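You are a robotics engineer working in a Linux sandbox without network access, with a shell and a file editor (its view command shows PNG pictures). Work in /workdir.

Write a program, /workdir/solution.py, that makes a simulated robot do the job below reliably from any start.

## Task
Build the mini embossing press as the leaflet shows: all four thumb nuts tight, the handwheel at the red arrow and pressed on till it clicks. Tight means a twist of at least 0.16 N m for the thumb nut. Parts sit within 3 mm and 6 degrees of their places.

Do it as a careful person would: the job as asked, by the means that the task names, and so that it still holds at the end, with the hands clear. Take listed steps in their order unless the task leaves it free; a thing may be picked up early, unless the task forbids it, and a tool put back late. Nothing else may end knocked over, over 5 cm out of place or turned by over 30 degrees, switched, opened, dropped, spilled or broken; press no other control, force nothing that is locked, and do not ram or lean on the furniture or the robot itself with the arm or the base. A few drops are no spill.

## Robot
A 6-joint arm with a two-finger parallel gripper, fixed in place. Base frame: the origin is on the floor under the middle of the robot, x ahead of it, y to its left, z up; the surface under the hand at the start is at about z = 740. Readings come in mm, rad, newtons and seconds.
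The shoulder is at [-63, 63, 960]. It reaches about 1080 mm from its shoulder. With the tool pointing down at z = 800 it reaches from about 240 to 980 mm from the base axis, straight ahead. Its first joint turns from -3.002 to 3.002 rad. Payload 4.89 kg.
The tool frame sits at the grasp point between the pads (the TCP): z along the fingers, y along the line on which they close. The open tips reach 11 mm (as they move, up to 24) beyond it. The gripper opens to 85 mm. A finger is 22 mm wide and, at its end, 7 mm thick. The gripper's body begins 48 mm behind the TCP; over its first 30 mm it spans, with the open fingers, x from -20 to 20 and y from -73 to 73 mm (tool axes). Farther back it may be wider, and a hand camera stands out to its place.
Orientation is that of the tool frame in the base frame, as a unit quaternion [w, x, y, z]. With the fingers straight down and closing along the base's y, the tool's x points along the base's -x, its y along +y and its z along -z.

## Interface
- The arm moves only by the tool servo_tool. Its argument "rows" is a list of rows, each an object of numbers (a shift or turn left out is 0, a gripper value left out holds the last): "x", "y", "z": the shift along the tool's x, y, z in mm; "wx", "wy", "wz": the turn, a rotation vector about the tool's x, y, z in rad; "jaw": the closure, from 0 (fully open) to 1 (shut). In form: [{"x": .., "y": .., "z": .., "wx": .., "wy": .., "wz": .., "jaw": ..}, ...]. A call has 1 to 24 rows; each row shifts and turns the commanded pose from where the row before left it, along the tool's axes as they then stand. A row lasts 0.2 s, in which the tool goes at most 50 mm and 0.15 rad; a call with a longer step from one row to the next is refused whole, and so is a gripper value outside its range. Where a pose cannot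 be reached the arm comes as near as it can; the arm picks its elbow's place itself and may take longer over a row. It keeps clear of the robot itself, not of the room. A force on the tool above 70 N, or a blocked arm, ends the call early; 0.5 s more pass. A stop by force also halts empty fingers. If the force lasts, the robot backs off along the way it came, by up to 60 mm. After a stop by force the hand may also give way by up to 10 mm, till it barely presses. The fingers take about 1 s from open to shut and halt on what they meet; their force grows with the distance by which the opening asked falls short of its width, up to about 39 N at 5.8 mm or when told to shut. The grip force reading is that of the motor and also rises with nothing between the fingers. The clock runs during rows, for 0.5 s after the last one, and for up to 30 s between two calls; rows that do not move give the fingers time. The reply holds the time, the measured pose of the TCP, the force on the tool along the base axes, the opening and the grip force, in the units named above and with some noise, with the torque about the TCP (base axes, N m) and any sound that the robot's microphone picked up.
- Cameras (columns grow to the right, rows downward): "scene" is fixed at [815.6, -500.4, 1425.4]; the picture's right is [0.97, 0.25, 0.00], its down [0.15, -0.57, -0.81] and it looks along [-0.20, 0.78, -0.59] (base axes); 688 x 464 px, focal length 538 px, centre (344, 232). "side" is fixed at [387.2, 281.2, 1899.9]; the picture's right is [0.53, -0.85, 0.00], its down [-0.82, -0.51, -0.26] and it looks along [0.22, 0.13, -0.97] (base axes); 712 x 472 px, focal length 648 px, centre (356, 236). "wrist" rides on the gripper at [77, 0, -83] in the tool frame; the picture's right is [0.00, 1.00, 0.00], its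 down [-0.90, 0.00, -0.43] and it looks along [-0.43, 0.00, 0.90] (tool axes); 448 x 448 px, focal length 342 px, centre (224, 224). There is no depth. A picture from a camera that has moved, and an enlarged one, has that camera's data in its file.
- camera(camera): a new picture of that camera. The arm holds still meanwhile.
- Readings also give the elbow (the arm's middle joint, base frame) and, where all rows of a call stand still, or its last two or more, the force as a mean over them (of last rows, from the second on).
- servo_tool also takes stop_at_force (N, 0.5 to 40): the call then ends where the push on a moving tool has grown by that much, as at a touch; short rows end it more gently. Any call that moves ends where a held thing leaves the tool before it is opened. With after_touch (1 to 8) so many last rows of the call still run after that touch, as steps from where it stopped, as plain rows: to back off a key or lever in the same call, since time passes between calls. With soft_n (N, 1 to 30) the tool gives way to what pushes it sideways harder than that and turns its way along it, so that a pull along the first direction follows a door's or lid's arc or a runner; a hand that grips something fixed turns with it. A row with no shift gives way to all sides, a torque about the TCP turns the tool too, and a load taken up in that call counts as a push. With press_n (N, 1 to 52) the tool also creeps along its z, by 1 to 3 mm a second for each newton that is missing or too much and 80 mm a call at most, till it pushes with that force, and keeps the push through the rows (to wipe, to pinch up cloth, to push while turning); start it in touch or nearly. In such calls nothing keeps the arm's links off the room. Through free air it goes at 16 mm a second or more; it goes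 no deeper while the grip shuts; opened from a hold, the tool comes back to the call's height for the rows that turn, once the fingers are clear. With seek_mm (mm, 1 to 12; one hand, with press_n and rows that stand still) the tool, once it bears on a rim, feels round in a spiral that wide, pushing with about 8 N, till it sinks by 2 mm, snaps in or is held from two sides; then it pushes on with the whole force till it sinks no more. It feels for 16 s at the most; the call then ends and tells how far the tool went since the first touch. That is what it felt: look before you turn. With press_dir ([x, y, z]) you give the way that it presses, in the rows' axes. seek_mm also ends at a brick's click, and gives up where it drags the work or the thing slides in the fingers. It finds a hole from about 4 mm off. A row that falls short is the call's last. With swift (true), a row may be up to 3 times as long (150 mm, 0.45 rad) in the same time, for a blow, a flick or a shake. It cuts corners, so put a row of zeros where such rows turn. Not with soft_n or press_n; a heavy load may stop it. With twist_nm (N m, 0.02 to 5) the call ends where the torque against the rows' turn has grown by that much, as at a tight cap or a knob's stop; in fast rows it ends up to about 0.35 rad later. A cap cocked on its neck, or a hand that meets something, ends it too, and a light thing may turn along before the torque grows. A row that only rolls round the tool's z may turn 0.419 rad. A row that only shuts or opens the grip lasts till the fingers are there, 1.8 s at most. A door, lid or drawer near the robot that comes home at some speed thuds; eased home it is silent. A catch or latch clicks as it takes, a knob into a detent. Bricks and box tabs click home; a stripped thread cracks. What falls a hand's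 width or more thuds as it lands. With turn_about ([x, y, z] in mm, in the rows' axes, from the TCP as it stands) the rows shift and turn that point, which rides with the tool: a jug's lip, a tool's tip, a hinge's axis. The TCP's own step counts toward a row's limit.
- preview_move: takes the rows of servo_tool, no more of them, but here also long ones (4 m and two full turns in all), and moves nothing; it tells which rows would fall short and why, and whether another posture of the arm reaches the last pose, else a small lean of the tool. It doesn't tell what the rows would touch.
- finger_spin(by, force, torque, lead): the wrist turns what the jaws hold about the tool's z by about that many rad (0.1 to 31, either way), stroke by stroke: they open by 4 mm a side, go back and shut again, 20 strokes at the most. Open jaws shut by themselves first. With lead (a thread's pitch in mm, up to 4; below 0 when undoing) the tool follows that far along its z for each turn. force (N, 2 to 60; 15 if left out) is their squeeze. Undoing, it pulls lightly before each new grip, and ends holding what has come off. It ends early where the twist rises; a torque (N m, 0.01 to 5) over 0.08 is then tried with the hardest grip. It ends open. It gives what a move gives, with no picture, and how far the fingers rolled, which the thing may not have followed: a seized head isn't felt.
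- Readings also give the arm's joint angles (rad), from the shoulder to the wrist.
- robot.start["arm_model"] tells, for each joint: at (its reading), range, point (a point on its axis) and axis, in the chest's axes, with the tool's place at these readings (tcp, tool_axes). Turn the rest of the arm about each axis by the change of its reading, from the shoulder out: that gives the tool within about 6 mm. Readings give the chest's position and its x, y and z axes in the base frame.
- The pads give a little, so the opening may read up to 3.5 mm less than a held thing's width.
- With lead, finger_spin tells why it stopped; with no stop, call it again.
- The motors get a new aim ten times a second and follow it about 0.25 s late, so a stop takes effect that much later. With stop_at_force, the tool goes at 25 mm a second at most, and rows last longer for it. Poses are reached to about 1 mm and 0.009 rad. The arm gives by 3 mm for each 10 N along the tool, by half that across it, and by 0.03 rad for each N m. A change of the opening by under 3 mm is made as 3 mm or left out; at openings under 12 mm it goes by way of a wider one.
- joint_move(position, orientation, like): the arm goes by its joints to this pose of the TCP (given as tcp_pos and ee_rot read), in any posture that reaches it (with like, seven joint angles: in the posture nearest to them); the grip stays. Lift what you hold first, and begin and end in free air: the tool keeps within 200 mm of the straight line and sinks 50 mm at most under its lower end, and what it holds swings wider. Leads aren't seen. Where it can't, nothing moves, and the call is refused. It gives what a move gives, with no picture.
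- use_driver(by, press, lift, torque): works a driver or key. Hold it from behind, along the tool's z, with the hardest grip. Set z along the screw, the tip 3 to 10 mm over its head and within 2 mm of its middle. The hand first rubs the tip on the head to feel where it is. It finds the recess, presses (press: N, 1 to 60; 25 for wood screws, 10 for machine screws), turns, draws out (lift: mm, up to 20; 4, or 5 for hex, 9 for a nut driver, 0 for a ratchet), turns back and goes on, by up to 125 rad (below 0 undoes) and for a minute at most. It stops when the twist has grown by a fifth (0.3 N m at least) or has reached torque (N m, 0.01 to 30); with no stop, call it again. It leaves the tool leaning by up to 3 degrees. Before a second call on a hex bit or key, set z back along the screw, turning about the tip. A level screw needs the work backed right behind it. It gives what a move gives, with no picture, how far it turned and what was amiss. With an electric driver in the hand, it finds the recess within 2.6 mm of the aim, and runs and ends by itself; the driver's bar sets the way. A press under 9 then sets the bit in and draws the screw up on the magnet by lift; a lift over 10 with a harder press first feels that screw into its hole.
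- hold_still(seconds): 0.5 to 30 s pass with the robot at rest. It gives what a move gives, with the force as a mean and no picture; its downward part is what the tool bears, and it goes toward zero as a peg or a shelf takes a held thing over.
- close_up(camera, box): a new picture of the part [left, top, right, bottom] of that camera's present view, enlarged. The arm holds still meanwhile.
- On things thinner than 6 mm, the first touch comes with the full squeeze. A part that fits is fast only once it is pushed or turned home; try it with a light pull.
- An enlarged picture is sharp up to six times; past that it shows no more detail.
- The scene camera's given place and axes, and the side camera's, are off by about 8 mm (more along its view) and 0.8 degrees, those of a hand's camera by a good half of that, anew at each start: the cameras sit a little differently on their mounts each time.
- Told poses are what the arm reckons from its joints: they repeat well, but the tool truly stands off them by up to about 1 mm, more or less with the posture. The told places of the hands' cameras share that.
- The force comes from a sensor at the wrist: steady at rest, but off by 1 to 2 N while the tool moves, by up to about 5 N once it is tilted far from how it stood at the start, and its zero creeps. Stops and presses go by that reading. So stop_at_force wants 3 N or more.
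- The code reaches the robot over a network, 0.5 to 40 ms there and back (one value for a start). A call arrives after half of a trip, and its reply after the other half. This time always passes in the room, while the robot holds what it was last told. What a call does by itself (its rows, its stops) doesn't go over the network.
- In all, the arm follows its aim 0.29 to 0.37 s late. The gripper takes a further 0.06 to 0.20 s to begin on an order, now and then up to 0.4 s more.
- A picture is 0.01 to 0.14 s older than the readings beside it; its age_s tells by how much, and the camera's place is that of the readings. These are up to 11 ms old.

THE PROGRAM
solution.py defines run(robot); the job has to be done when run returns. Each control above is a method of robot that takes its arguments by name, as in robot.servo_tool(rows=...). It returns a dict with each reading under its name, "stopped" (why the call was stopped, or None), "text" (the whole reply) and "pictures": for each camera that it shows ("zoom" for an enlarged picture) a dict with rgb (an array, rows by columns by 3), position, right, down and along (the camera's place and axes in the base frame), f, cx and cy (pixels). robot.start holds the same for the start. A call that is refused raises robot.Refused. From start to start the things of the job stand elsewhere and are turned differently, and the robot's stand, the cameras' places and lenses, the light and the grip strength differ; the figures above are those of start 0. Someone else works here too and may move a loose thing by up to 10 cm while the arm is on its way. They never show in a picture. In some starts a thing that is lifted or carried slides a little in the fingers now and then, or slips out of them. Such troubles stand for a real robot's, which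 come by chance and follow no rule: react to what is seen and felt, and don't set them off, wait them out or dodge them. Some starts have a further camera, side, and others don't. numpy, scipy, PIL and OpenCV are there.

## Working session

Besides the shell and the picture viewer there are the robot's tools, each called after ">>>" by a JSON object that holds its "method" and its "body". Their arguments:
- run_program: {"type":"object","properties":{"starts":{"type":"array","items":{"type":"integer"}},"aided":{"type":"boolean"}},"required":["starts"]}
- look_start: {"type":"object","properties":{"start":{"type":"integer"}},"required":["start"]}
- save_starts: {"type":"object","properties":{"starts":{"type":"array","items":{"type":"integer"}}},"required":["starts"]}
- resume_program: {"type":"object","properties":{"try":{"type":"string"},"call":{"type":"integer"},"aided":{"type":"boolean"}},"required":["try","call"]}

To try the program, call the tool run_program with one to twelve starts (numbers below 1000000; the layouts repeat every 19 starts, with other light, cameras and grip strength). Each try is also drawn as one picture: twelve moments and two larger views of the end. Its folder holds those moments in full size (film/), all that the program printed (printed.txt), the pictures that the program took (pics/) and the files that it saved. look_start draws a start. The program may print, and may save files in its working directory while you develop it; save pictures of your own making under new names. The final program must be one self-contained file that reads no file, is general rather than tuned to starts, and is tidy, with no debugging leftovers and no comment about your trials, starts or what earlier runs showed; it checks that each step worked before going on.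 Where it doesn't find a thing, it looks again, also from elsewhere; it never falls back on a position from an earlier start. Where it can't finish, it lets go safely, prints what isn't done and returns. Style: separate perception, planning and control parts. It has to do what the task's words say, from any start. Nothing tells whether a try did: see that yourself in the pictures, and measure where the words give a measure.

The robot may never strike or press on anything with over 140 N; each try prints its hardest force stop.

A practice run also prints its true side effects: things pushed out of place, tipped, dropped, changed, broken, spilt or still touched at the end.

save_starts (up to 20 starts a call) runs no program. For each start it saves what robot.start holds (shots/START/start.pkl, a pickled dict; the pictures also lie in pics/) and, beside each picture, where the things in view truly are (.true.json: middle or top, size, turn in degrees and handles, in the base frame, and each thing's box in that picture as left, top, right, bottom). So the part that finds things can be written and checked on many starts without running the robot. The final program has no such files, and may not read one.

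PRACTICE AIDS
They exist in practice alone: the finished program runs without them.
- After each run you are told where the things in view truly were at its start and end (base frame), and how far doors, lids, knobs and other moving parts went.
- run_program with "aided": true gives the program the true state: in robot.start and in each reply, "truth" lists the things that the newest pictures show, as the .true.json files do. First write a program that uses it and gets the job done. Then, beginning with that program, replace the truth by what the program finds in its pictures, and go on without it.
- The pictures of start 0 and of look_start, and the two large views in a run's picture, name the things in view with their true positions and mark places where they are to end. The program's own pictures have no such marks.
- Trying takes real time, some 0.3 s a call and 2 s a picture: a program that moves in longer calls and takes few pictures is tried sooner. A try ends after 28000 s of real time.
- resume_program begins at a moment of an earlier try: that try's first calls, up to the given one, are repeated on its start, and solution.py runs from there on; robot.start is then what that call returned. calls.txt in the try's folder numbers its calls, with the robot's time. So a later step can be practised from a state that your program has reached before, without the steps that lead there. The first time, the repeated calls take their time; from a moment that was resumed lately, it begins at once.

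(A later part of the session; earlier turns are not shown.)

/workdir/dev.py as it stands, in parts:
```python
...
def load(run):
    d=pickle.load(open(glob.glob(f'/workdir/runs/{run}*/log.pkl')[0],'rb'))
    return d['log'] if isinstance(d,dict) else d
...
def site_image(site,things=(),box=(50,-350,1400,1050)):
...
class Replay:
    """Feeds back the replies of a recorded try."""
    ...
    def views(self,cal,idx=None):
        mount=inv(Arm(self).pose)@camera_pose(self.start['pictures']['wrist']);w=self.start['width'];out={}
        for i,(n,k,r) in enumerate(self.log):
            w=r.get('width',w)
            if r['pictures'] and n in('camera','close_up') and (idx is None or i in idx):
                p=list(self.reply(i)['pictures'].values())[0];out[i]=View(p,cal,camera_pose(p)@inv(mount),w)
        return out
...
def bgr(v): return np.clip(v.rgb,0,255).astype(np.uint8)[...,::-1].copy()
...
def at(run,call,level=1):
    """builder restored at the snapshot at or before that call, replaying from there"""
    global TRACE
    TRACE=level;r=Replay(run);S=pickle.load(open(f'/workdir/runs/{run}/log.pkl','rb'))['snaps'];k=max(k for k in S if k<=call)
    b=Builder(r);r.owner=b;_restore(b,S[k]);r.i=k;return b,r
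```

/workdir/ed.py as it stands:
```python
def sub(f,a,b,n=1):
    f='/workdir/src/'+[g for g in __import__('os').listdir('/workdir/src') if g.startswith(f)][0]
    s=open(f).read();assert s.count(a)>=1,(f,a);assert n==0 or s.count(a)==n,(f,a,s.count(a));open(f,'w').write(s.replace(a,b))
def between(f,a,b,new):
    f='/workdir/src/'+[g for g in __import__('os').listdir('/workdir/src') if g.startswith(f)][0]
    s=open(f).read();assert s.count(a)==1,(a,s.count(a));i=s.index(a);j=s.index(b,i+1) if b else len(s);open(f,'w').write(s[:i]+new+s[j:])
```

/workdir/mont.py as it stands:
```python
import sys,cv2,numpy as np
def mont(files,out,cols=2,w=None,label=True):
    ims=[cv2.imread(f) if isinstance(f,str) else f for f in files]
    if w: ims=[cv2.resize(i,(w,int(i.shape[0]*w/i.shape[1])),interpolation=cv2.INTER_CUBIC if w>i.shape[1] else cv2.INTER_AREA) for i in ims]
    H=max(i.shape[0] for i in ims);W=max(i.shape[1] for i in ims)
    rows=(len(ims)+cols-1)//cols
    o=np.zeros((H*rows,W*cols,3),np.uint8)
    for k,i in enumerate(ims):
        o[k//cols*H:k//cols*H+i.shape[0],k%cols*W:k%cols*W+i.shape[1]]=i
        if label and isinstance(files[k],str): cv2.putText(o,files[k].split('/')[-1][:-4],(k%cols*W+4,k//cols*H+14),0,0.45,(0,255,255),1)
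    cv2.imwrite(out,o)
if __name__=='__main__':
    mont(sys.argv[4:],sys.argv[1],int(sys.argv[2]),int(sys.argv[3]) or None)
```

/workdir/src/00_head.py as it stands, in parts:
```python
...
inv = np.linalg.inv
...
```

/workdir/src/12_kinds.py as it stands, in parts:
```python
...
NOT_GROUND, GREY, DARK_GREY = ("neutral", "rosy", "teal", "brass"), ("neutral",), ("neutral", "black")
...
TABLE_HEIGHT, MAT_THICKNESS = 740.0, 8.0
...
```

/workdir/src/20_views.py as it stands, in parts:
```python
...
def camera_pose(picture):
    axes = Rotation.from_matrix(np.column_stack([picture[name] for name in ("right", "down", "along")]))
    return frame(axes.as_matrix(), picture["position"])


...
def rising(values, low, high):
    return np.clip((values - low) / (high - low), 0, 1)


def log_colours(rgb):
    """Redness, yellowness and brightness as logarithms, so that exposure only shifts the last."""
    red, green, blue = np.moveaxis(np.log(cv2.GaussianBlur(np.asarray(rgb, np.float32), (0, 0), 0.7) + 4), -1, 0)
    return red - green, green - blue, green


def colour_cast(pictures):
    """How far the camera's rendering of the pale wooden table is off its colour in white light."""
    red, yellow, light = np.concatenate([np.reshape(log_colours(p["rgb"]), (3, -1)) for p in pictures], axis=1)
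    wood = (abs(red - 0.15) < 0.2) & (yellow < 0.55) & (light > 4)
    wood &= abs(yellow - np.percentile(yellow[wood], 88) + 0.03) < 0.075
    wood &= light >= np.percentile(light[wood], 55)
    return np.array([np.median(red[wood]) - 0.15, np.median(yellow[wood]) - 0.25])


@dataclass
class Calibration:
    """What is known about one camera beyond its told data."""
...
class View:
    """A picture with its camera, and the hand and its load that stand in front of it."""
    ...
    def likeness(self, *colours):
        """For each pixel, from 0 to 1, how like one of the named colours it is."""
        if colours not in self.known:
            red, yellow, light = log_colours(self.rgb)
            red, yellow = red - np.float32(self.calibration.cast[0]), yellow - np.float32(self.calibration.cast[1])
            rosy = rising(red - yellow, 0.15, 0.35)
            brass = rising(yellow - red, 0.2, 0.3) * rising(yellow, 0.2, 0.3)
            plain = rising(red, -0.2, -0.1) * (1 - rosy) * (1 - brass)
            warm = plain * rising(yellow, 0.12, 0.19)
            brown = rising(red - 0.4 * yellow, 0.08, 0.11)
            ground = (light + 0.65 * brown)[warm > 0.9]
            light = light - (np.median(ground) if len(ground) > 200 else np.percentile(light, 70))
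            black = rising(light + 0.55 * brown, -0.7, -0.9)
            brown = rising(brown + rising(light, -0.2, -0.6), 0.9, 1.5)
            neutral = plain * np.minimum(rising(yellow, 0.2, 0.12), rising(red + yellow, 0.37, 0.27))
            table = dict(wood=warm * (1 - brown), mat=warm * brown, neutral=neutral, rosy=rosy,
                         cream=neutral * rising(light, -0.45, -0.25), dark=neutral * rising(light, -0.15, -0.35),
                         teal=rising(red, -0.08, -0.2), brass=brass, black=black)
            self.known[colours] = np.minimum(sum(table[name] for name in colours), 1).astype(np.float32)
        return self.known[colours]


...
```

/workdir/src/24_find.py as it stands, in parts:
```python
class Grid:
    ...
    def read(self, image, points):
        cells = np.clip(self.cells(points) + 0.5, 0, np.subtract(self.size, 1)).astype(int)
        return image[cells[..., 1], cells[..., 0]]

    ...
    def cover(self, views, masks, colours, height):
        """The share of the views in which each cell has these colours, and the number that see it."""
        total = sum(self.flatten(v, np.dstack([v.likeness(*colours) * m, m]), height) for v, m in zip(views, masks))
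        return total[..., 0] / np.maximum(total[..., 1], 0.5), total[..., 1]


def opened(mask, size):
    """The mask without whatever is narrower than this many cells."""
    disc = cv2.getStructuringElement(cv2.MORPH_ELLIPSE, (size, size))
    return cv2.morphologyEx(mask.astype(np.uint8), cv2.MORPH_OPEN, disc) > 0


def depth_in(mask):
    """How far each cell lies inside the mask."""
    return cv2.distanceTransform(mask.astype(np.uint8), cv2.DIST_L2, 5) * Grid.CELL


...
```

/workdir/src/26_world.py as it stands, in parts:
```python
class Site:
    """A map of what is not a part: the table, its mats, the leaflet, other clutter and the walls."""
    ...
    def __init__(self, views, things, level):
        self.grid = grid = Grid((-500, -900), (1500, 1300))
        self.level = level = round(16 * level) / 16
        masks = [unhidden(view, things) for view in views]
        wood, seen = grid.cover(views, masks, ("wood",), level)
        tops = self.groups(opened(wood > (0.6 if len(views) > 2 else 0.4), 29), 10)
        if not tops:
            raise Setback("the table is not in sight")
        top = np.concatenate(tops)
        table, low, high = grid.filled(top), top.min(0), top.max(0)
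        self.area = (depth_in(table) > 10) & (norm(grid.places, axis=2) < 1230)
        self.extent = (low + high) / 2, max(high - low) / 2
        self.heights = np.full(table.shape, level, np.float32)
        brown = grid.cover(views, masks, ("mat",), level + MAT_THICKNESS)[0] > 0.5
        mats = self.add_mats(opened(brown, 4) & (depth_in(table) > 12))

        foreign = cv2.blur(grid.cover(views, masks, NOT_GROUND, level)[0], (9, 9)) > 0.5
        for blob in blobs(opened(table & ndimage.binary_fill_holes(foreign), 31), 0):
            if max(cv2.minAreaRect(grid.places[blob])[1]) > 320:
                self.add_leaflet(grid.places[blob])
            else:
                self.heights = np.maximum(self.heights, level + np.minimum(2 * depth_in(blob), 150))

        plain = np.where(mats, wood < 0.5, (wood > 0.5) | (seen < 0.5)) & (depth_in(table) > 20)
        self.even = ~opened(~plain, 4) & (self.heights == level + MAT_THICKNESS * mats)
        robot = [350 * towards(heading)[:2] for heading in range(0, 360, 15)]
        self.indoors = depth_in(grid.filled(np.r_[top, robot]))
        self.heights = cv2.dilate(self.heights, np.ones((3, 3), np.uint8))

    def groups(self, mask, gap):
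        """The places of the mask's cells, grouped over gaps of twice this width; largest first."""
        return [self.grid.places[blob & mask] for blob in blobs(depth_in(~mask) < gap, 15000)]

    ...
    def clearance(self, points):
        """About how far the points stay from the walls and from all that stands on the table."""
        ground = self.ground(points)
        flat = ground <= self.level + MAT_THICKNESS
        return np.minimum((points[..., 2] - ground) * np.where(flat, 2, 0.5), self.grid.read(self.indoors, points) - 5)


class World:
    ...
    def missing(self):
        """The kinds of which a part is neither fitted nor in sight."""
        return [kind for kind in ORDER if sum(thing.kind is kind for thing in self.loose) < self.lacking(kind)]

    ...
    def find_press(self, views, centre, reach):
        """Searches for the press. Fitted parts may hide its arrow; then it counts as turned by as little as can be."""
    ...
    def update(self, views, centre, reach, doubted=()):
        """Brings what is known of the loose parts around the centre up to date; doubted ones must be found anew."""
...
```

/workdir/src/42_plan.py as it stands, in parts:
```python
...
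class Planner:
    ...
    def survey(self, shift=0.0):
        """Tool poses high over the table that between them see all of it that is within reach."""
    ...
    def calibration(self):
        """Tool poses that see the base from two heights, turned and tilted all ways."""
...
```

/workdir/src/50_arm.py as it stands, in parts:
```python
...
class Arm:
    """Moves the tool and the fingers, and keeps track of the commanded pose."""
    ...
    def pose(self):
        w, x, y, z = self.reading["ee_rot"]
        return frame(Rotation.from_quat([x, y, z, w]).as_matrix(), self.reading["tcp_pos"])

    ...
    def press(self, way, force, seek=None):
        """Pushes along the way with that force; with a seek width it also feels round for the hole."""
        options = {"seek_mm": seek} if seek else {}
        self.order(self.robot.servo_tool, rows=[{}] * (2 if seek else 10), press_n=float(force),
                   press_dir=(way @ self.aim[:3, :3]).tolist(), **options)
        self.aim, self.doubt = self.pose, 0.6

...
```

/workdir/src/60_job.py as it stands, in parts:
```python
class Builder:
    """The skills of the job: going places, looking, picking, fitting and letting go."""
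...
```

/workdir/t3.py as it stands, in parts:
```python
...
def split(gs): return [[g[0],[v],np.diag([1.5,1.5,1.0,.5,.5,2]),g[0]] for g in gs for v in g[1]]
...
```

View /workdir/v/a.png

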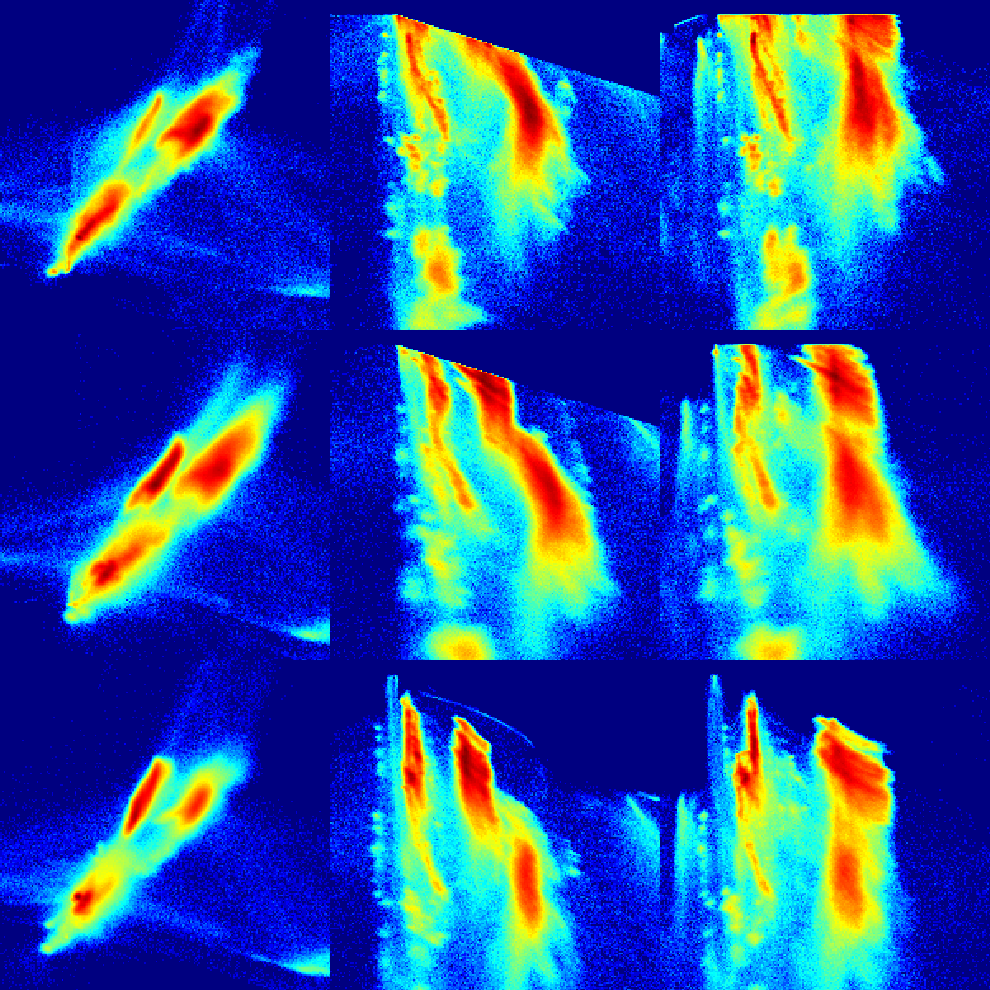

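```bash
cd /workdir && cat > e4.py <<'EOF'
from ed import *
between('20','def colour_cast(pictures):','@dataclass\nclass Calibration','''def burnt_out(red, yellow, light):
    """Where the red, the green and the blue channel are overexposed."""
    return [channel > np.log(252) for channel in (light + red, light, light - yellow)]


def colour_cast(pictures):
    """How far the camera's rendering of the pale wooden table is off its colour in white light."""
    red, yellow, light = np.concatenate([np.reshape(log_colours(p["rgb"]), (3, -1)) for p in pictures], axis=1)
    wood = (abs(red - 0.15) < 0.2) & (yellow < 0.55) & (light > 4)
    wood &= abs(yellow - np.percentile(yellow[wood], 88) + 0.03) < 0.075
    sound = wood & ~burnt_out(red, yellow, light)[0]
    sound &= light >= min(np.percentile(light[wood], 55), np.percentile(light[sound], 93))
    return np.array([np.median(red[sound]) - 0.15, np.median(yellow[sound]) - 0.25])


def true_colours(rgb, cast):
    """The log colours as in white light. Overexposed wood reads too pale, so it takes on the hue of wood nearby."""
    red, yellow, light = log_colours(rgb)
    no_red, no_green, no_blue = burnt_out(red, yellow, light)
    red, yellow = red - np.float32(cast[0]), yellow - np.float32(cast[1])
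    glare = no_red & no_green & ~opened(no_blue, 9)
    nearby = cv2.dilate(np.minimum(yellow, 0.25) * glare, np.ones((45, 45), np.uint8))
    yellow = np.where(glare, np.maximum(yellow, nearby), yellow)
    return np.where(no_red, np.maximum(red, np.minimum(0.6 * yellow, 0.15)), red), yellow, light


''')
sub('20',"""            red, yellow, light = log_colours(self.rgb)
            red, yellow = red - np.float32(self.calibration.cast[0]), yellow - np.float32(self.calibration.cast[1])
""","""            red, yellow, light = true_colours(self.rgb, self.calibration.cast)
""")
EOF
python e4.py; cat > t61.py <<'EOF'
exec(open('dev.py').read())
run=sys.argv[1];gain=float(sys.argv[2]) if len(sys.argv)>2 else 1
r=Replay(run);S=pickle.load(open(f'runs/{run}/log.pkl','rb'))['snaps'];b,r=at(run,min(S))
n=next(i for i,l in enumerate(r.log) if l[0]=='close_up')
V=r.views(b.eyes.calibration,set(range(0,n)));vs=list(V.values())
for v in vs: v.rgb=np.minimum(v.rgb*gain,255)
print(b.eyes.calibration.cast,end=' -> ')
b.eyes.calibration.cast=colour_cast([{'rgb':v.rgb} for v in vs]);print(b.eyes.calibration.cast)
site0=Site(vs,[],TABLE_HEIGHT);w=b.world;w.loose=[];w.site=site0
print('press',w.find_press(vs,*site0.extent))
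w.site=Site(vs,w.things,w.press.pose[2,3]);w.update(vs,*w.site.extent);w.site=Site(vs,w.things,w.site.level);print(len(w.loose),[k.name for k in w.missing()])
ims=[site_image(site0),site_image(b.world.site,b.world.things)]
row1=np.hstack([cv2.resize(i,(600,620)) for i in ims])
t=[np.vstack([cv2.resize(bgr(v),(150,150)),cv2.resize(np.dstack([v.likeness(*NOT_GROUND),v.likeness('wood'),v.likeness('mat')])*255,(150,150)).astype(np.uint8)]) for v in vs]
t+= [np.zeros_like(t[0])]*(16-len(t))
cv2.imwrite('v/a.png',np.vstack([row1,np.hstack(t[:8]),np.hstack(t[8:16])]))
EOF
python t61.py 033_start129
```

```text
[-0.12  0.  ] -> [-0.01  0.01]
press False
16 []
```

View /workdir/v/a.png

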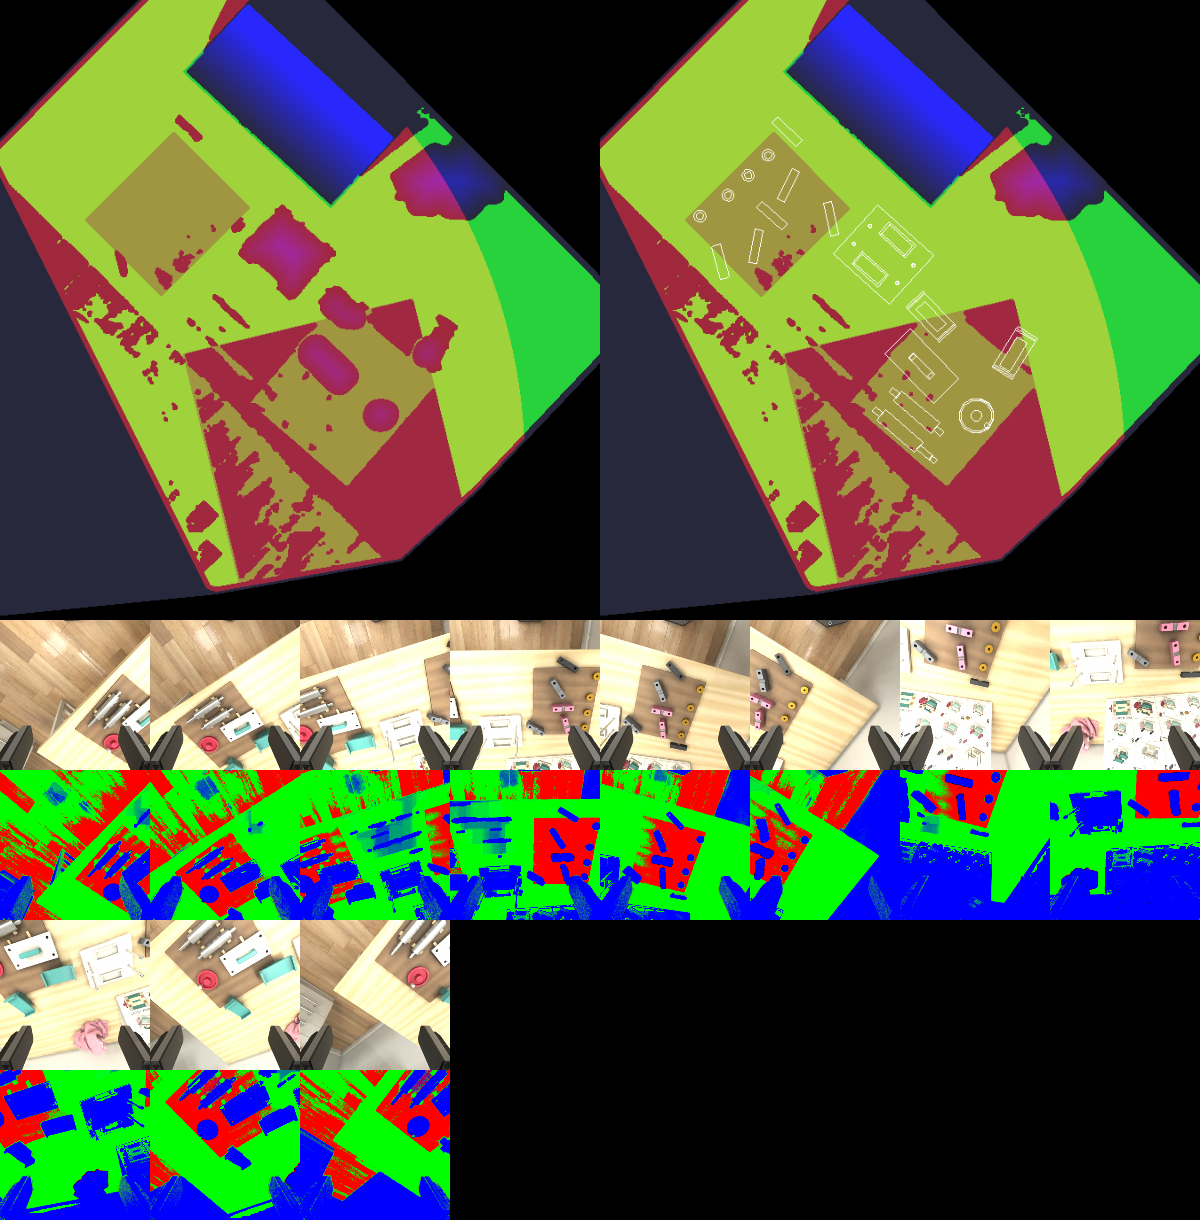

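```bash
cd /workdir && cat > e4.py <<'EOF'
from ed import *
sub('20',"np.percentile(light[sound], 93)","np.percentile(light[sound], 98)")
sub('20',"""    glare = no_red & no_green & ~opened(no_blue, 9)
    nearby = cv2.dilate(np.minimum(yellow, 0.25) * glare, np.ones((45, 45), np.uint8))
    yellow = np.where(glare, np.maximum(yellow, nearby), yellow)
    return np.where(no_red, np.maximum(red, np.minimum(0.6 * yellow, 0.15)), red), yellow, light
""","""    glare = no_red & no_green & ~no_blue
    lost = np.maximum(cv2.dilate(np.minimum(yellow, 0.25) * glare, np.ones((61, 61), np.uint8)) - yellow, 0) * glare
    yellow, light = yellow + lost, light + lost
    return np.where(no_red, np.maximum(red, np.minimum(0.6 * yellow, 0.15)), red), yellow, light
""")
EOF
python e4.py; sed -i 's/^print(.press.,/TRACE=2;print("press",/; s/^w.site=Site(vs,w.things,w.press/TRACE=0;w.site=Site(vs,w.things,w.press/' t61.py;  python t61.py 033_start129
```

```text
[-0.12  0.  ] -> [-0.01  0.01]
  guess base [687. 474. 801.] [-0.  0.  1.] 0.48 5866 53970 10873 0
press True
16 []
```

View /workdir/v/a.png

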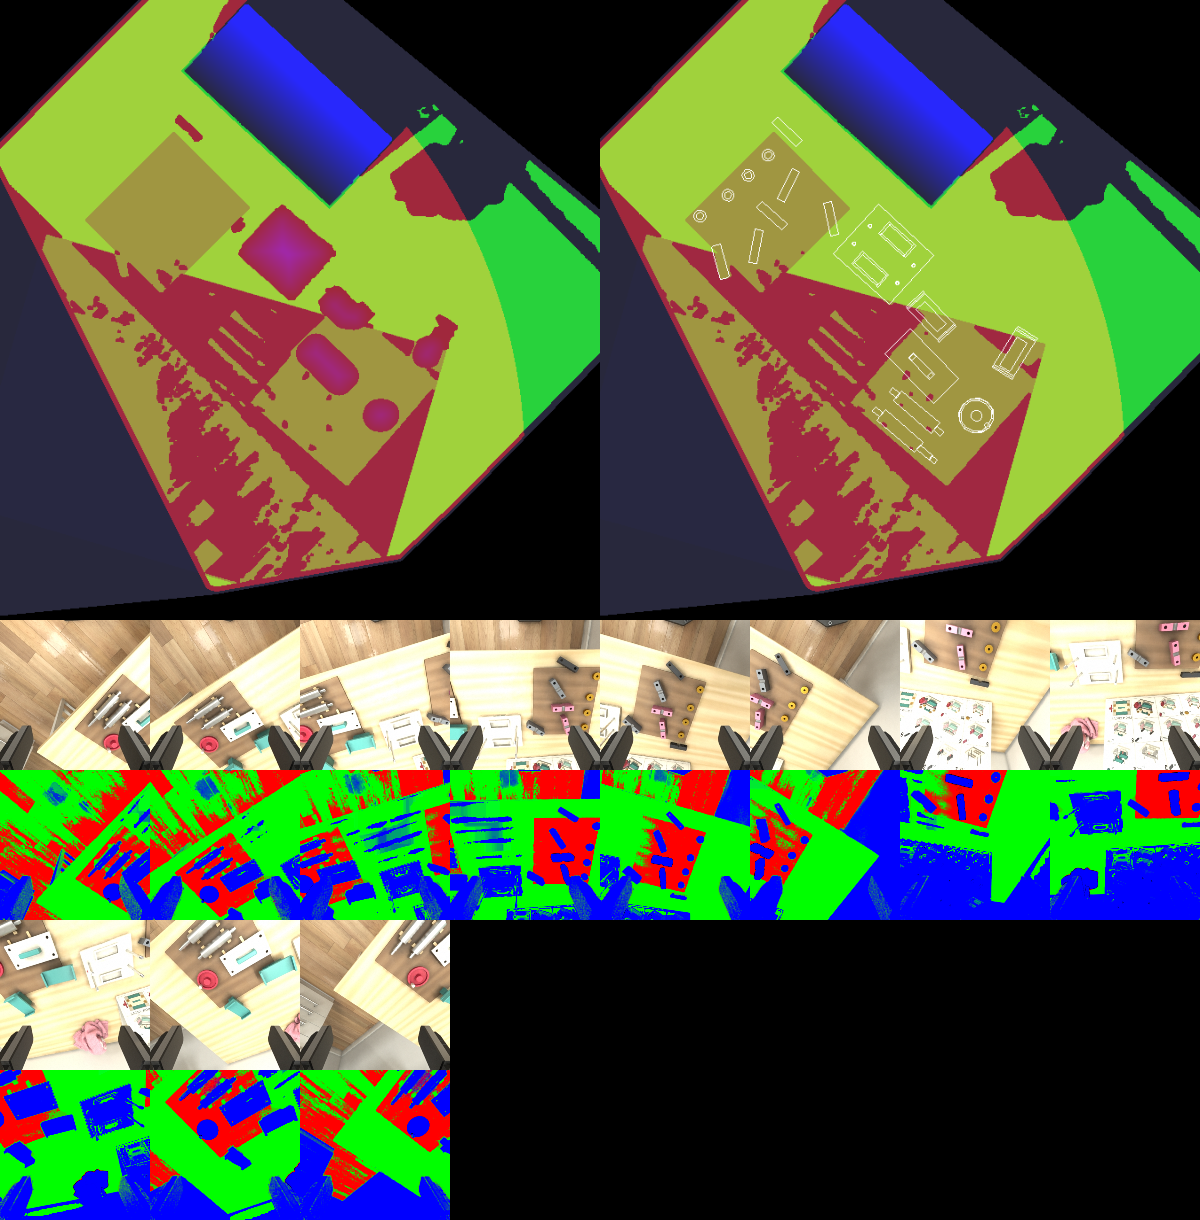

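```bash
cd /workdir && cat > t67.py <<'EOF'
exec(open('dev.py').read())
for run,gains in (('033_start129',(1,)),('030_start123',(1,1.25)),('033_start130',(1,1.3,1.45,1.6)),('029_start112',(1,1.3,1.5)),('029_start116',(1,1.4,1.6))):
  r=Replay(run);V=r.views(Calibration(),set(range(0,24)));vs=[v for v in V.values()][:11]
  for g in gains:
    red,yellow,light=np.concatenate([np.reshape(log_colours(np.minimum(v.rgb[::2,::2]*g,255)),(3,-1)) for v in vs],axis=1)
    br,bg,bb=burnt_out(red,yellow,light)
    wood = (abs(red - 0.15) < 0.2) & (yellow < 0.55) & (light > 4)
    wood &= abs(yellow - np.percentile(yellow[wood], 88) + 0.03) < 0.075
    s=wood&~br
    out=[]
    for p in (55,90,97,99):
        m=s&(light>=np.percentile(light[s],p));out.append('%.3f %.3f'%(np.median(red[m])-.15,np.median(yellow[m])-.25))
    print(run[4:],g,'burnt %.2f %.2f %.2f'%(br.mean(),bg.mean(),bb.mean()),'of wood %.2f'%br[wood].mean(),' | '.join(out))
EOF
python t67.py
```

```text
start129 1 burnt 0.42 0.33 0.07 of wood 0.36 0.023 0.014 | -0.029 0.006 | -0.068 -0.004 | -0.108 -0.020
start123 1 burnt 0.10 0.02 0.00 of wood 0.12 -0.003 -0.017 | -0.022 -0.031 | -0.039 -0.047 | -0.049 -0.060
start123 1.25 burnt 0.35 0.23 0.05 of wood 0.31 0.055 -0.007 | 0.007 -0.020 | -0.026 -0.026 | -0.090 -0.038
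start130 1 burnt 0.00 0.00 0.00 of wood 0.00 -0.039 -0.014 | -0.045 -0.032 | -0.048 -0.039 | -0.048 -0.040
start130 1.3 burnt 0.08 0.02 0.01 of wood 0.09 -0.036 -0.005 | -0.043 -0.024 | -0.046 -0.031 | -0.050 -0.039
start130 1.45 burnt 0.26 0.10 0.02 of wood 0.31 -0.028 0.008 | -0.039 -0.007 | -0.045 -0.018 | -0.052 -0.031
start130 1.6 burnt 0.40 0.25 0.06 of wood 0.43 -0.009 0.002 | -0.035 0.007 | -0.047 -0.009 | -0.094 -0.032
start112 1 burnt 0.04 0.00 0.00 of wood 0.06 0.116 0.152 | 0.109 0.136 | 0.105 0.129 | 0.102 0.121
start112 1.3 burnt 0.36 0.05 0.00 of wood 0.53 0.130 0.159 | 0.113 0.149 | 0.089 0.135 | -0.009 0.131
start112 1.5 burnt 0.51 0.23 0.01 of wood 0.70 0.144 0.158 | 0.103 0.147 | -0.012 0.126 | -0.075 0.119
start116 1 burnt 0.00 0.00 0.00 of wood 0.00 -0.079 -0.066 | -0.086 -0.077 | -0.093 -0.083 | -0.100 -0.088
start116 1.4 burnt 0.28 0.19 0.06 of wood 0.30 -0.072 -0.050 | -0.081 -0.063 | -0.087 -0.073 | -0.094 -0.081
start116 1.6 burnt 0.47 0.40 0.18 of wood 0.41 -0.038 -0.054 | -0.077 -0.052 | -0.094 -0.072 | -0.120 -0.091
```

```bash
cd /workdir && cat > e4.py <<'EOF'
from ed import *
sub('20',"""    sound &= light >= min(np.percentile(light[wood], 55), np.percentile(light[sound], 98))
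""","""    sound &= light >= np.percentile(light[sound], 55 + 36 * rising(1 - sound.sum() / wood.sum(), 0.05, 0.35))
""")
sub('20',"(61, 61)","(41, 41)")
EOF
python e4.py; python t61.py 033_start129
```

```text
[-0.12  0.  ] -> [-0.02  0.01]
  guess base [687. 474. 801.] [-0.  0.  1.] 0.48 5866 56513 8287 0
press True
16 []
```

View /workdir/v/a.png

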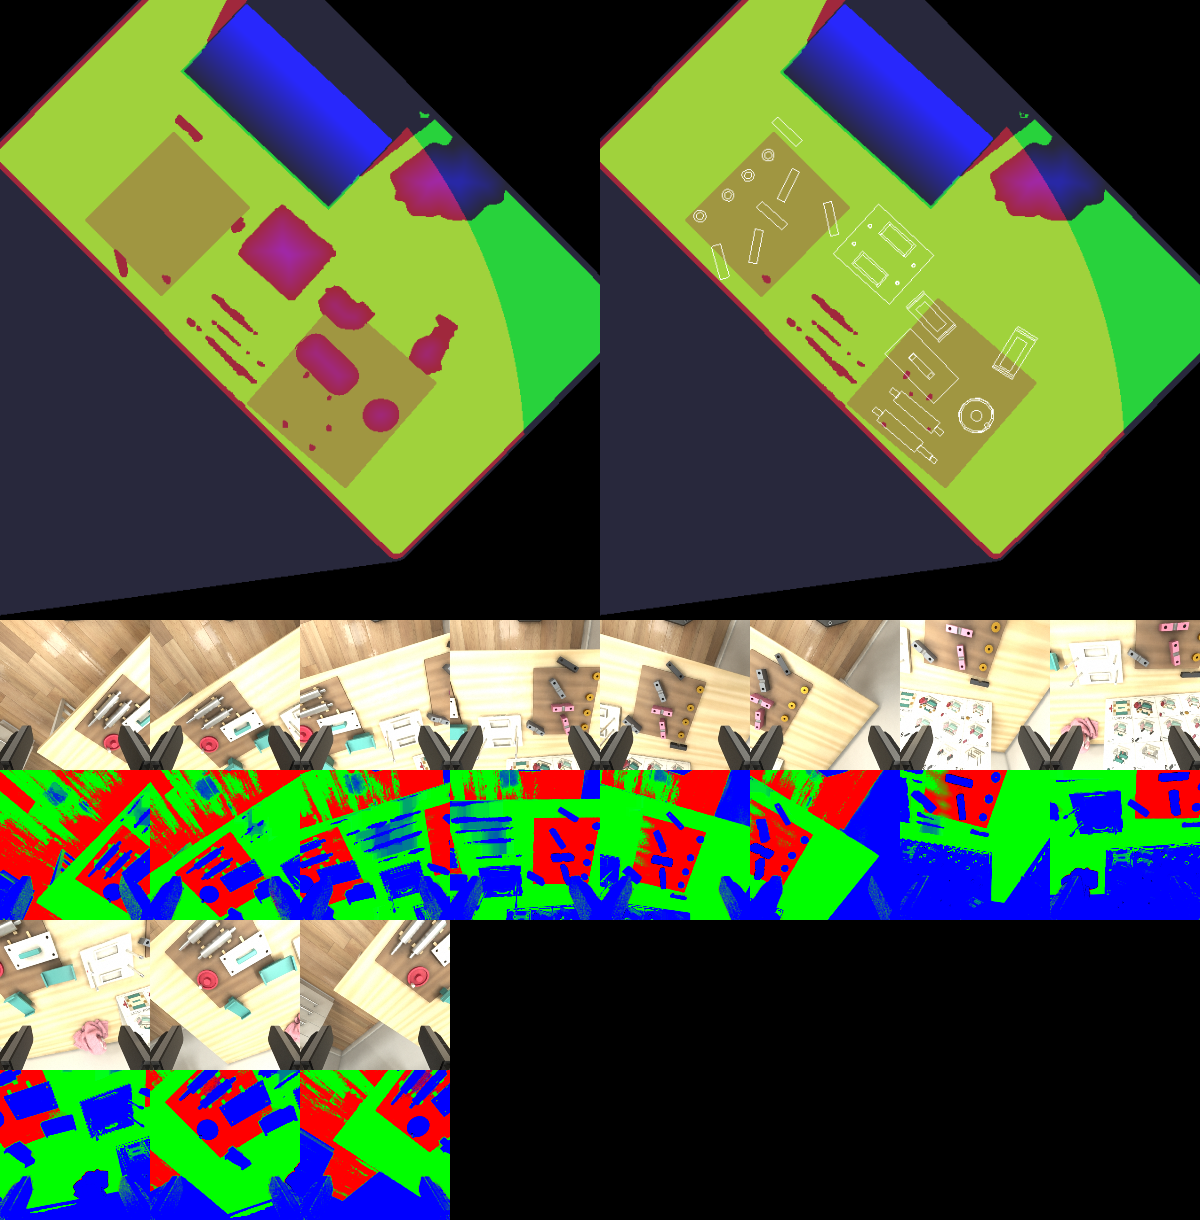

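```bash
cd /workdir && cat > t68.py <<'EOF'
exec(open('dev.py').read())
import json
def surveys():
    seen={}
    for d in sorted(glob.glob('runs/*_start*'),reverse=True):
        s=int(d.split('start')[1])
        if s in seen or int(d[5:8])<17 or not os.path.exists(d+'/pics/002_wrist.png'): continue
        fs=[]
        for f in sorted(glob.glob(d+'/pics/*.png'))[2:]:
            if 'zoom' in f: break
            if 'wrist' in f and '000_' not in f: fs.append(f)
        if 6<len(fs)<16: seen[s]=(d,fs)
    return seen
def pic(f):
    p=json.load(open(f[:-4]+'.json'));p['rgb']=cv2.imread(f)[...,::-1];return p
MOUNT=None
def mk(fs,level=None):
    global MOUNT
    if MOUNT is None:
        r=Replay('033_start130');MOUNT=inv(Arm(r).pose)@camera_pose(r.start['pictures']['wrist'])
    P=[pic(f) for f in fs];cal=Calibration()
    g=1
    if level:
        g=level/np.percentile(np.concatenate([p['rgb'][::4,::4,2].ravel() for p in P]),80)
        for p in P: p['rgb']=np.minimum(np.round(p['rgb']*g),255)
    cal.cast=colour_cast(P)
    return [View(p,cal,camera_pose(p)@inv(MOUNT)) for p in P],g
if __name__=='__main__':
    S=surveys();part=int(sys.argv[1]);levels=[float(a) for a in sys.argv[2:]]
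    for s,(d,fs) in sorted(S.items())[part::2]:
        vs,_=mk(fs);ref=Site(vs,[],740);out=[]
        for lv in levels:
            vs,g=mk(fs,lv)
            try:
                t=Site(vs,[],740);a=ref.area
                e=(round((t.area&~a).sum()*4e-4),round((~t.area&a).sum()*4e-4),round((((t.heights==748)!=(ref.heights==748))&a).sum()*4e-4),round(((t.indoors>5)&(ref.indoors<=0)).sum()*4e-4))
            except Setback as x: e=(-1,)*4
            out.append('%.2f:%s'%(g,'ok' if 0<=min(e) and max(e[:3])<2 and e[3]<3 else e))
        print(s,round(ref.area.sum()*4e-4),round(((ref.heights==748)&ref.area).sum()*4e-4),*out,flush=True)
EOF
python - <<'EOF'
import cv2,glob,numpy as np
for d in ('033_start129','033_start130','032_start137'):
    print(np.percentile(np.concatenate([cv2.imread(f)[::4,::4,0].ravel() for f in sorted(glob.glob(f'/workdir/runs/{d}/pics/*wrist.png'))[1:12]]),80))
EOF
(python t68.py 0 90 185 205 222 240 > o0.txt & python t68.py 1 90 185 205 222 240 > o1.txt; wait); cat o0.txt o1.txt | sed 's/, /,/g; s/[0-9.]*:ok/ok/g' | sort -n
```

```text
220.0
136.0
112.0
0 70 15 ok ok ok 1.73:(24,0,1,2) 1.88:(24,0,5,2)
13 67 14 ok ok ok ok 1.53:(0,26,7,0)
19 71 15 ok ok ok ok 1.53:(0,3,0,0)
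20 70 15 ok ok ok ok 1.63:(13,0,1,2)
22 79 15 ok ok ok ok 2.00:(0,19,6,0)
24 79 15 ok ok ok 1.73:(0,2,0,0) 1.88:(20,1,1,1)
26 72 14 ok ok ok ok 1.75:(35,0,14,20)
27 72 15 ok ok ok 1.69:(0,3,1,0) 1.83:(27,0,1,5)
28 64 14 ok ok ok 1.88:(24,1,11,0) 2.03:(26,1,14,1)
29 75 15 ok ok ok ok 1.67:(0,2,0,0)
31 79 14 ok ok ok ok 1.82:(0,10,2,0)
33 79 14 ok ok ok ok 1.97:(0,13,3,0)
36 76 14 ok ok ok ok 1.64:(0,17,5,0)
100 79 15 ok ok ok 1.91:(22,0,5,2) 2.07:(31,0,15,13)
101 75 15 ok ok ok ok 1.64:(26,4,0,1)
102 72 14 ok ok ok ok 1.74:(0,19,6,0)
103 73 15 ok ok ok ok 1.56:(0,10,2,0)
104 65 14 ok ok ok 1.44:(23,0,12,1) 1.56:(33,0,14,8)
105 76 14 ok ok ok ok ok
106 67 14 ok ok 1.60:(36,0,14,17) 1.73:(38,0,14,20) 1.88:(38,0,14,20)
107 79 14 ok ok ok ok 1.70:(1,0,8,0)
111 75 14 ok ok ok ok ok
112 74 14 ok ok 1.67:(1,0,0,5) 1.80:(2,1,0,3) 1.95:(19,23,4,0)
114 71 15 ok ok ok ok 2.02:(0,15,5,0)
115 70 14 ok ok ok ok ok
116 72 14 ok ok ok ok ok
121 72 14 ok ok ok 1.68:(0,13,3,0) 1.82:(0,29,7,0)
122 72 15 ok ok ok 1.48:(24,0,1,3) 1.60:(34,0,15,17)
123 65 15 ok ok ok 1.31:(33,0,4,6) 1.41:(42,0,15,13)
124 75 14 ok ok ok ok ok
126 79 15 ok ok ok ok 1.86:(27,0,1,8)
127 68 14 ok ok ok 1.60:(26,0,6,4) 1.73:(37,0,10,15)
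129 73 14 0.41:(0,30,11,0) 0.84:(0,30,11,0) 0.93:(0,29,11,0) ok 1.09:(28,0,9,4)
130 74 14 ok ok ok 1.64:(0,2,0,0) 1.78:(0,10,2,0)
131 75 14 ok ok ok ok 1.69:(0,12,3,0)
132 74 14 ok ok ok ok 1.33:(0,10,2,0)
133 71 15 ok ok ok 2.00:(0,3,1,0) 2.16:(18,2,5,0)
134 71 14 ok ok ok 1.37:(26,1,1,4) 1.48:(31,1,15,6)
137 80 14 ok ok ok 1.98:(0,5,1,0) 2.14:(0,16,7,0)/workdir/src/24_find.py:47: RuntimeWarning: overflow encountered in multiply
  return cv2.distanceTransform(mask.astype(np.uint8), cv2.DIST_L2, 5) * Grid.CELL
/workdir/src/24_find.py:47: RuntimeWarning: overflow encountered in multiply
  return cv2.distanceTransform(mask.astype(np.uint8), cv2.DIST_L2, 5) * Grid.CELL
```

```bash
cd /workdir && cat > t69.py <<'EOF'
exec(open('t68.py').read().split("if __name__")[0])
S=surveys();ims=[]
for s,(d,fs) in sorted(S.items()):
    vs,_=mk(fs);ref=Site(vs,[],740)
    P=[pic(f) for f in glob.glob(d+'/pics/000_s*.png')]
    o=Site([View(p,Calibration(cast=colour_cast([p]))) for p in P],[],740)
    a=ref.area
    print(s,len(P),int(depth_in(~a)[o.area].max()),int(depth_in(~o.area)[a].max()),end=' | ')
    im=np.dstack([(o.heights==748)*120+(ref.heights==748)*120,a*200,o.area*200]).astype(np.uint8)[200:1000,250:950][::-1]
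    im=cv2.resize(im,(150,171),interpolation=cv2.INTER_AREA);cv2.putText(im,f'{s}/{len(P)}',(2,164),0,0.5,(255,255,255),1);ims.append(im)
ims+=[np.zeros_like(ims[0])]*(-len(ims)%8)
cv2.imwrite('v/a.png',np.vstack([np.hstack(ims[i:i+8]) for i in range(0,len(ims),8)]))
EOF
python t69.py
```

```text
0 2 21 96 | 13 2 30 17 | 19 2 11 166 | 20 2 36 90 | 22 2 110 52 | 24 2 161 87 | 26 2 33 67 | 27 2 18 13 | 28 2 175 70 | 29 2 98 18 | 31 2 67 77 | 33 2 133 9 | 36 2 31 30 | 100 2 62 12 | 101 2 578 132 | 102 2 9 74 | 103 2 15 99 | 104 2 8 39 | 105 2 45 42 | 106 2 30 29 | 107 2 33 23 | 111 2 101 59 | 112 2 49 167 | 114 2 73 45 | 115 2 20 86 | 116 2 34 175 | 121 2 12 54 | 122 2 32 14 | 123 2 47 22 | 124 2 123 40 | 126 2 33 9 | 127 2 23 19 | 129 2 26 78 | 130 2 86 73 | 131 2 14 118 | 132 2 21 24 | 133 2 26 49 | 134 2 37 24 | 137 2 30 107 | 
```

View /workdir/v/a.png

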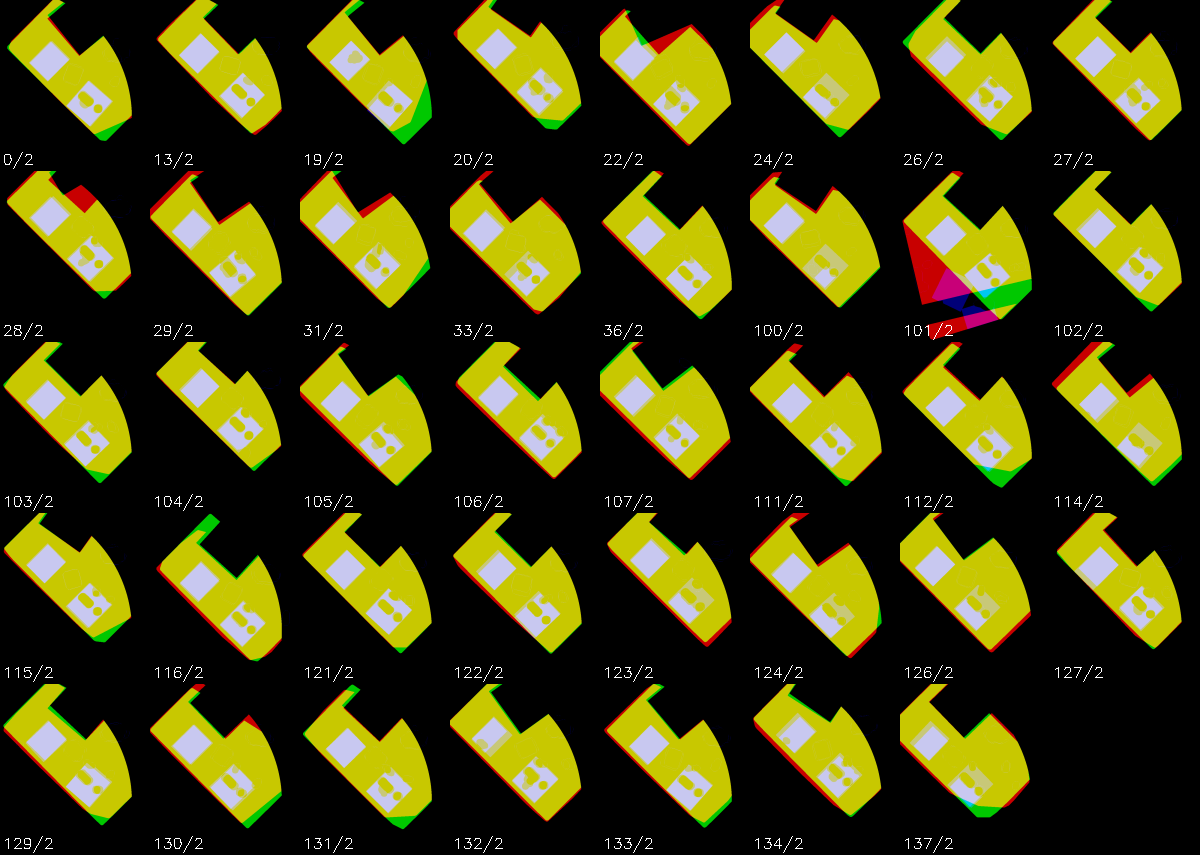

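```bash
cd /workdir && cat > e4.py <<'EOF'
from ed import *
sub('26',"""        tops = self.groups(opened(wood > (0.6 if len(views) > 2 else 0.4), 29), 10)
""","""        tops = self.groups(opened(self.table_cells(views, masks, wood), 29), 10)
""")
sub('26','''    def groups(self, mask, gap):''','''    def table_cells(self, views, masks, wood):
        """Where the views agree on pale wood; a sheen on the brown floor looks pale from some of them only."""
        if len(views) <= 2:
            return wood > 0.4
        brown = self.grid.cover(views, masks, ("mat",), self.level)[0]
        return (cv2.blur(wood, (7, 7)) > 0.4) & (brown < 0.15)

    def groups(self, mask, gap):''')
EOF
cp -r src old/src_033; python e4.py
(python t68.py 0 90 205 222 240 > o0.txt & python t68.py 1 90 205 222 240 > o1.txt; wait) 2>/dev/null; cat o0.txt o1.txt | sed 's/, /,/g; s/[0-9.]*:ok/ok/g; s/[0-9.]*:(/(/g' | sort -n | tr '\n' '|'
```

```text
0 70 15 ok ok ok (24,0,5,2)|13 67 14 ok ok ok ok|19 72 15 ok ok ok ok|20 71 15 ok ok ok (1,0,1,3)|22 80 15 ok ok ok (0,6,1,0)|24 79 15 ok ok ok (21,0,1,3)|26 72 14 ok ok (1,0,1,4) (34,0,14,17)|27 73 15 ok ok ok (23,1,1,8)|28 65 14 ok ok (23,0,11,0) (25,0,14,1)|29 76 15 ok ok ok ok|31 79 14 ok ok ok ok|33 79 14 ok ok ok ok|36 76 14 ok ok ok (0,10,2,0)|100 79 15 ok ok (3,0,5,3) (29,0,15,16)|101 75 15 ok ok ok (31,2,7,6)|102 72 14 ok ok ok ok|103 73 15 ok ok ok (0,3,0,0)|104 65 14 ok ok (22,0,12,0) (38,0,14,7)|105 77 14 ok ok ok ok|106 67 14 ok (33,0,14,13) (37,0,14,24) (38,0,14,21)|107 79 14 ok ok ok (1,0,8,0)|111 75 14 ok ok ok ok|112 74 14 ok (1,0,0,6) (2,1,0,4) (20,19,2,1)|114 71 15 ok ok ok (0,8,2,1)|115 70 14 ok ok ok ok|116 72 14 ok ok ok ok|121 72 14 ok ok ok (0,9,1,0)|122 72 15 ok ok (24,0,1,2) (34,0,15,20)|123 65 15 ok ok (32,0,4,5) (42,0,15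,13)|124 76 14 ok ok ok ok|126 79 15 ok ok ok (21,0,1,2)|127 68 14 ok ok (1,0,0,3) (29,0,10,4)|129 73 14 (0,43,15,0) (0,27,12,0) ok (28,0,9,8)|130 76 14 ok ok ok ok|131 75 14 ok ok ok (0,2,0,0)|132 74 14 ok ok ok (0,4,0,0)|133 71 15 ok ok ok (24,1,5,2)|134 71 14 ok ok (28,0,1,6) (30,1,15,5)|137 80 14 ok ok (0,2,0,0) (0,4,1,0)|
```

```bash
cd /workdir && cat > t70.py <<'EOF'
exec(open('t68.py').read().split("if __name__")[0])
S=surveys();r=Replay('033_start130');b=Builder(r);w=b.world
D={s:d for s,(d,fs) in S.items()}
D.update({int(d.split('/')[1]):d for d in glob.glob('shots/*') if int(d.split('/')[1]) not in D})
print('side in',sum(os.path.exists(d+'/pics/000_side.png') for d in D.values()),'of',len(D))
for s,d in sorted(D.items()):
    ref=Site(mk(S[s][1])[0],[],740) if s in S else None;out=[]
    for names,g in ((['scene'],1),(['scene','side'],1),(['scene'],1.5)):
        P=[pic(f'{d}/pics/000_{n}.png') for n in names if os.path.exists(f'{d}/pics/000_{n}.png')]
        for p in P: p['rgb']=np.minimum(p['rgb']*float(g),255)
        try:
            w.site=Site([View(p,Calibration(cast=colour_cast([p]))) for p in P],[],740);T=b.planner.survey();leaf=(w.site.heights>1000).sum()
            if ref: w.site=ref
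            out.append('%d%s%s'%(len(T),'' if leaf else 'L','!' if ref and T and b.planner.clearance(T,85,[])<5 else ''))
        except Setback: out.append('X')
    print(s,'/'.join(out),end=' | ')
EOF
python t70.py 2>/dev/null
```

```text
side in 76 of 76
0 9/10/9 | 1 10/11/10 | 2 8/11/8 | 3 11/13/11 | 4 12/12/12 | 5 12/12/12 | 6 9/11/9 | 7 9/10/9 | 8 9/11/9 | 9 9/10/8 | 10 10/12/10 | 11 9/10/9 | 12 11/12/11 | 13 12/12/12 | 14 13/13/13 | 15 10/11/10 | 16 9/11/9 | 17 10/11/10 | 18 10/12/10 | 19 8/10/7 | 20 10/10/10 | 22 11/13/11 | 24 10/12/10 | 26 9/11/9 | 27 9/12/9 | 28 10/10/10 | 29 10/12/7 | 31 12/12/12 | 33 12/13/12 | 36 9/11/10 | 100 12/12/12 | 101 9/12/9 | 102 9/11/9 | 103 9/10/9 | 104 9/10/9 | 105 9/12/7 | 106 9/11/9 | 107 11/12/11 | 111 9/11/9 | 112 9/10/9 | 114 11/12/11 | 115 10/10/10 | 116 9/10/4 | 121 11/12/11 | 122 9/11/9 | 123 11/11/14! | 124 10/12/11 | 126 13/13/13 | 127 9/12/9 | 129 9/11/9 | 130 10/12/9 | 131 9/10/9 | 132 10/12/10 | 133 9/11/9 | 134 9/11/11 | 137 11/11/11 | 1000 11/11/10 | 1001 10/12/10 | 1002 12/13/11 | 1003 10/12/10 | 1004 9/11/9 | 1005 9/11/9 | 1006 11/11/12 | 1007 10/11/10 | 1008 10/11/10 | 1009 10/11/11 | 1010 11/11/11 | 1011 12/12/12 | 1012 11/12/11 | 1013 10/11/10 | 1014 9/11/9 | 1015 11/12/10 | 1016 10/11/10 | 1017 11/11/11 | 1018 9/10/9 | 1019 11/12/11 | 
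```

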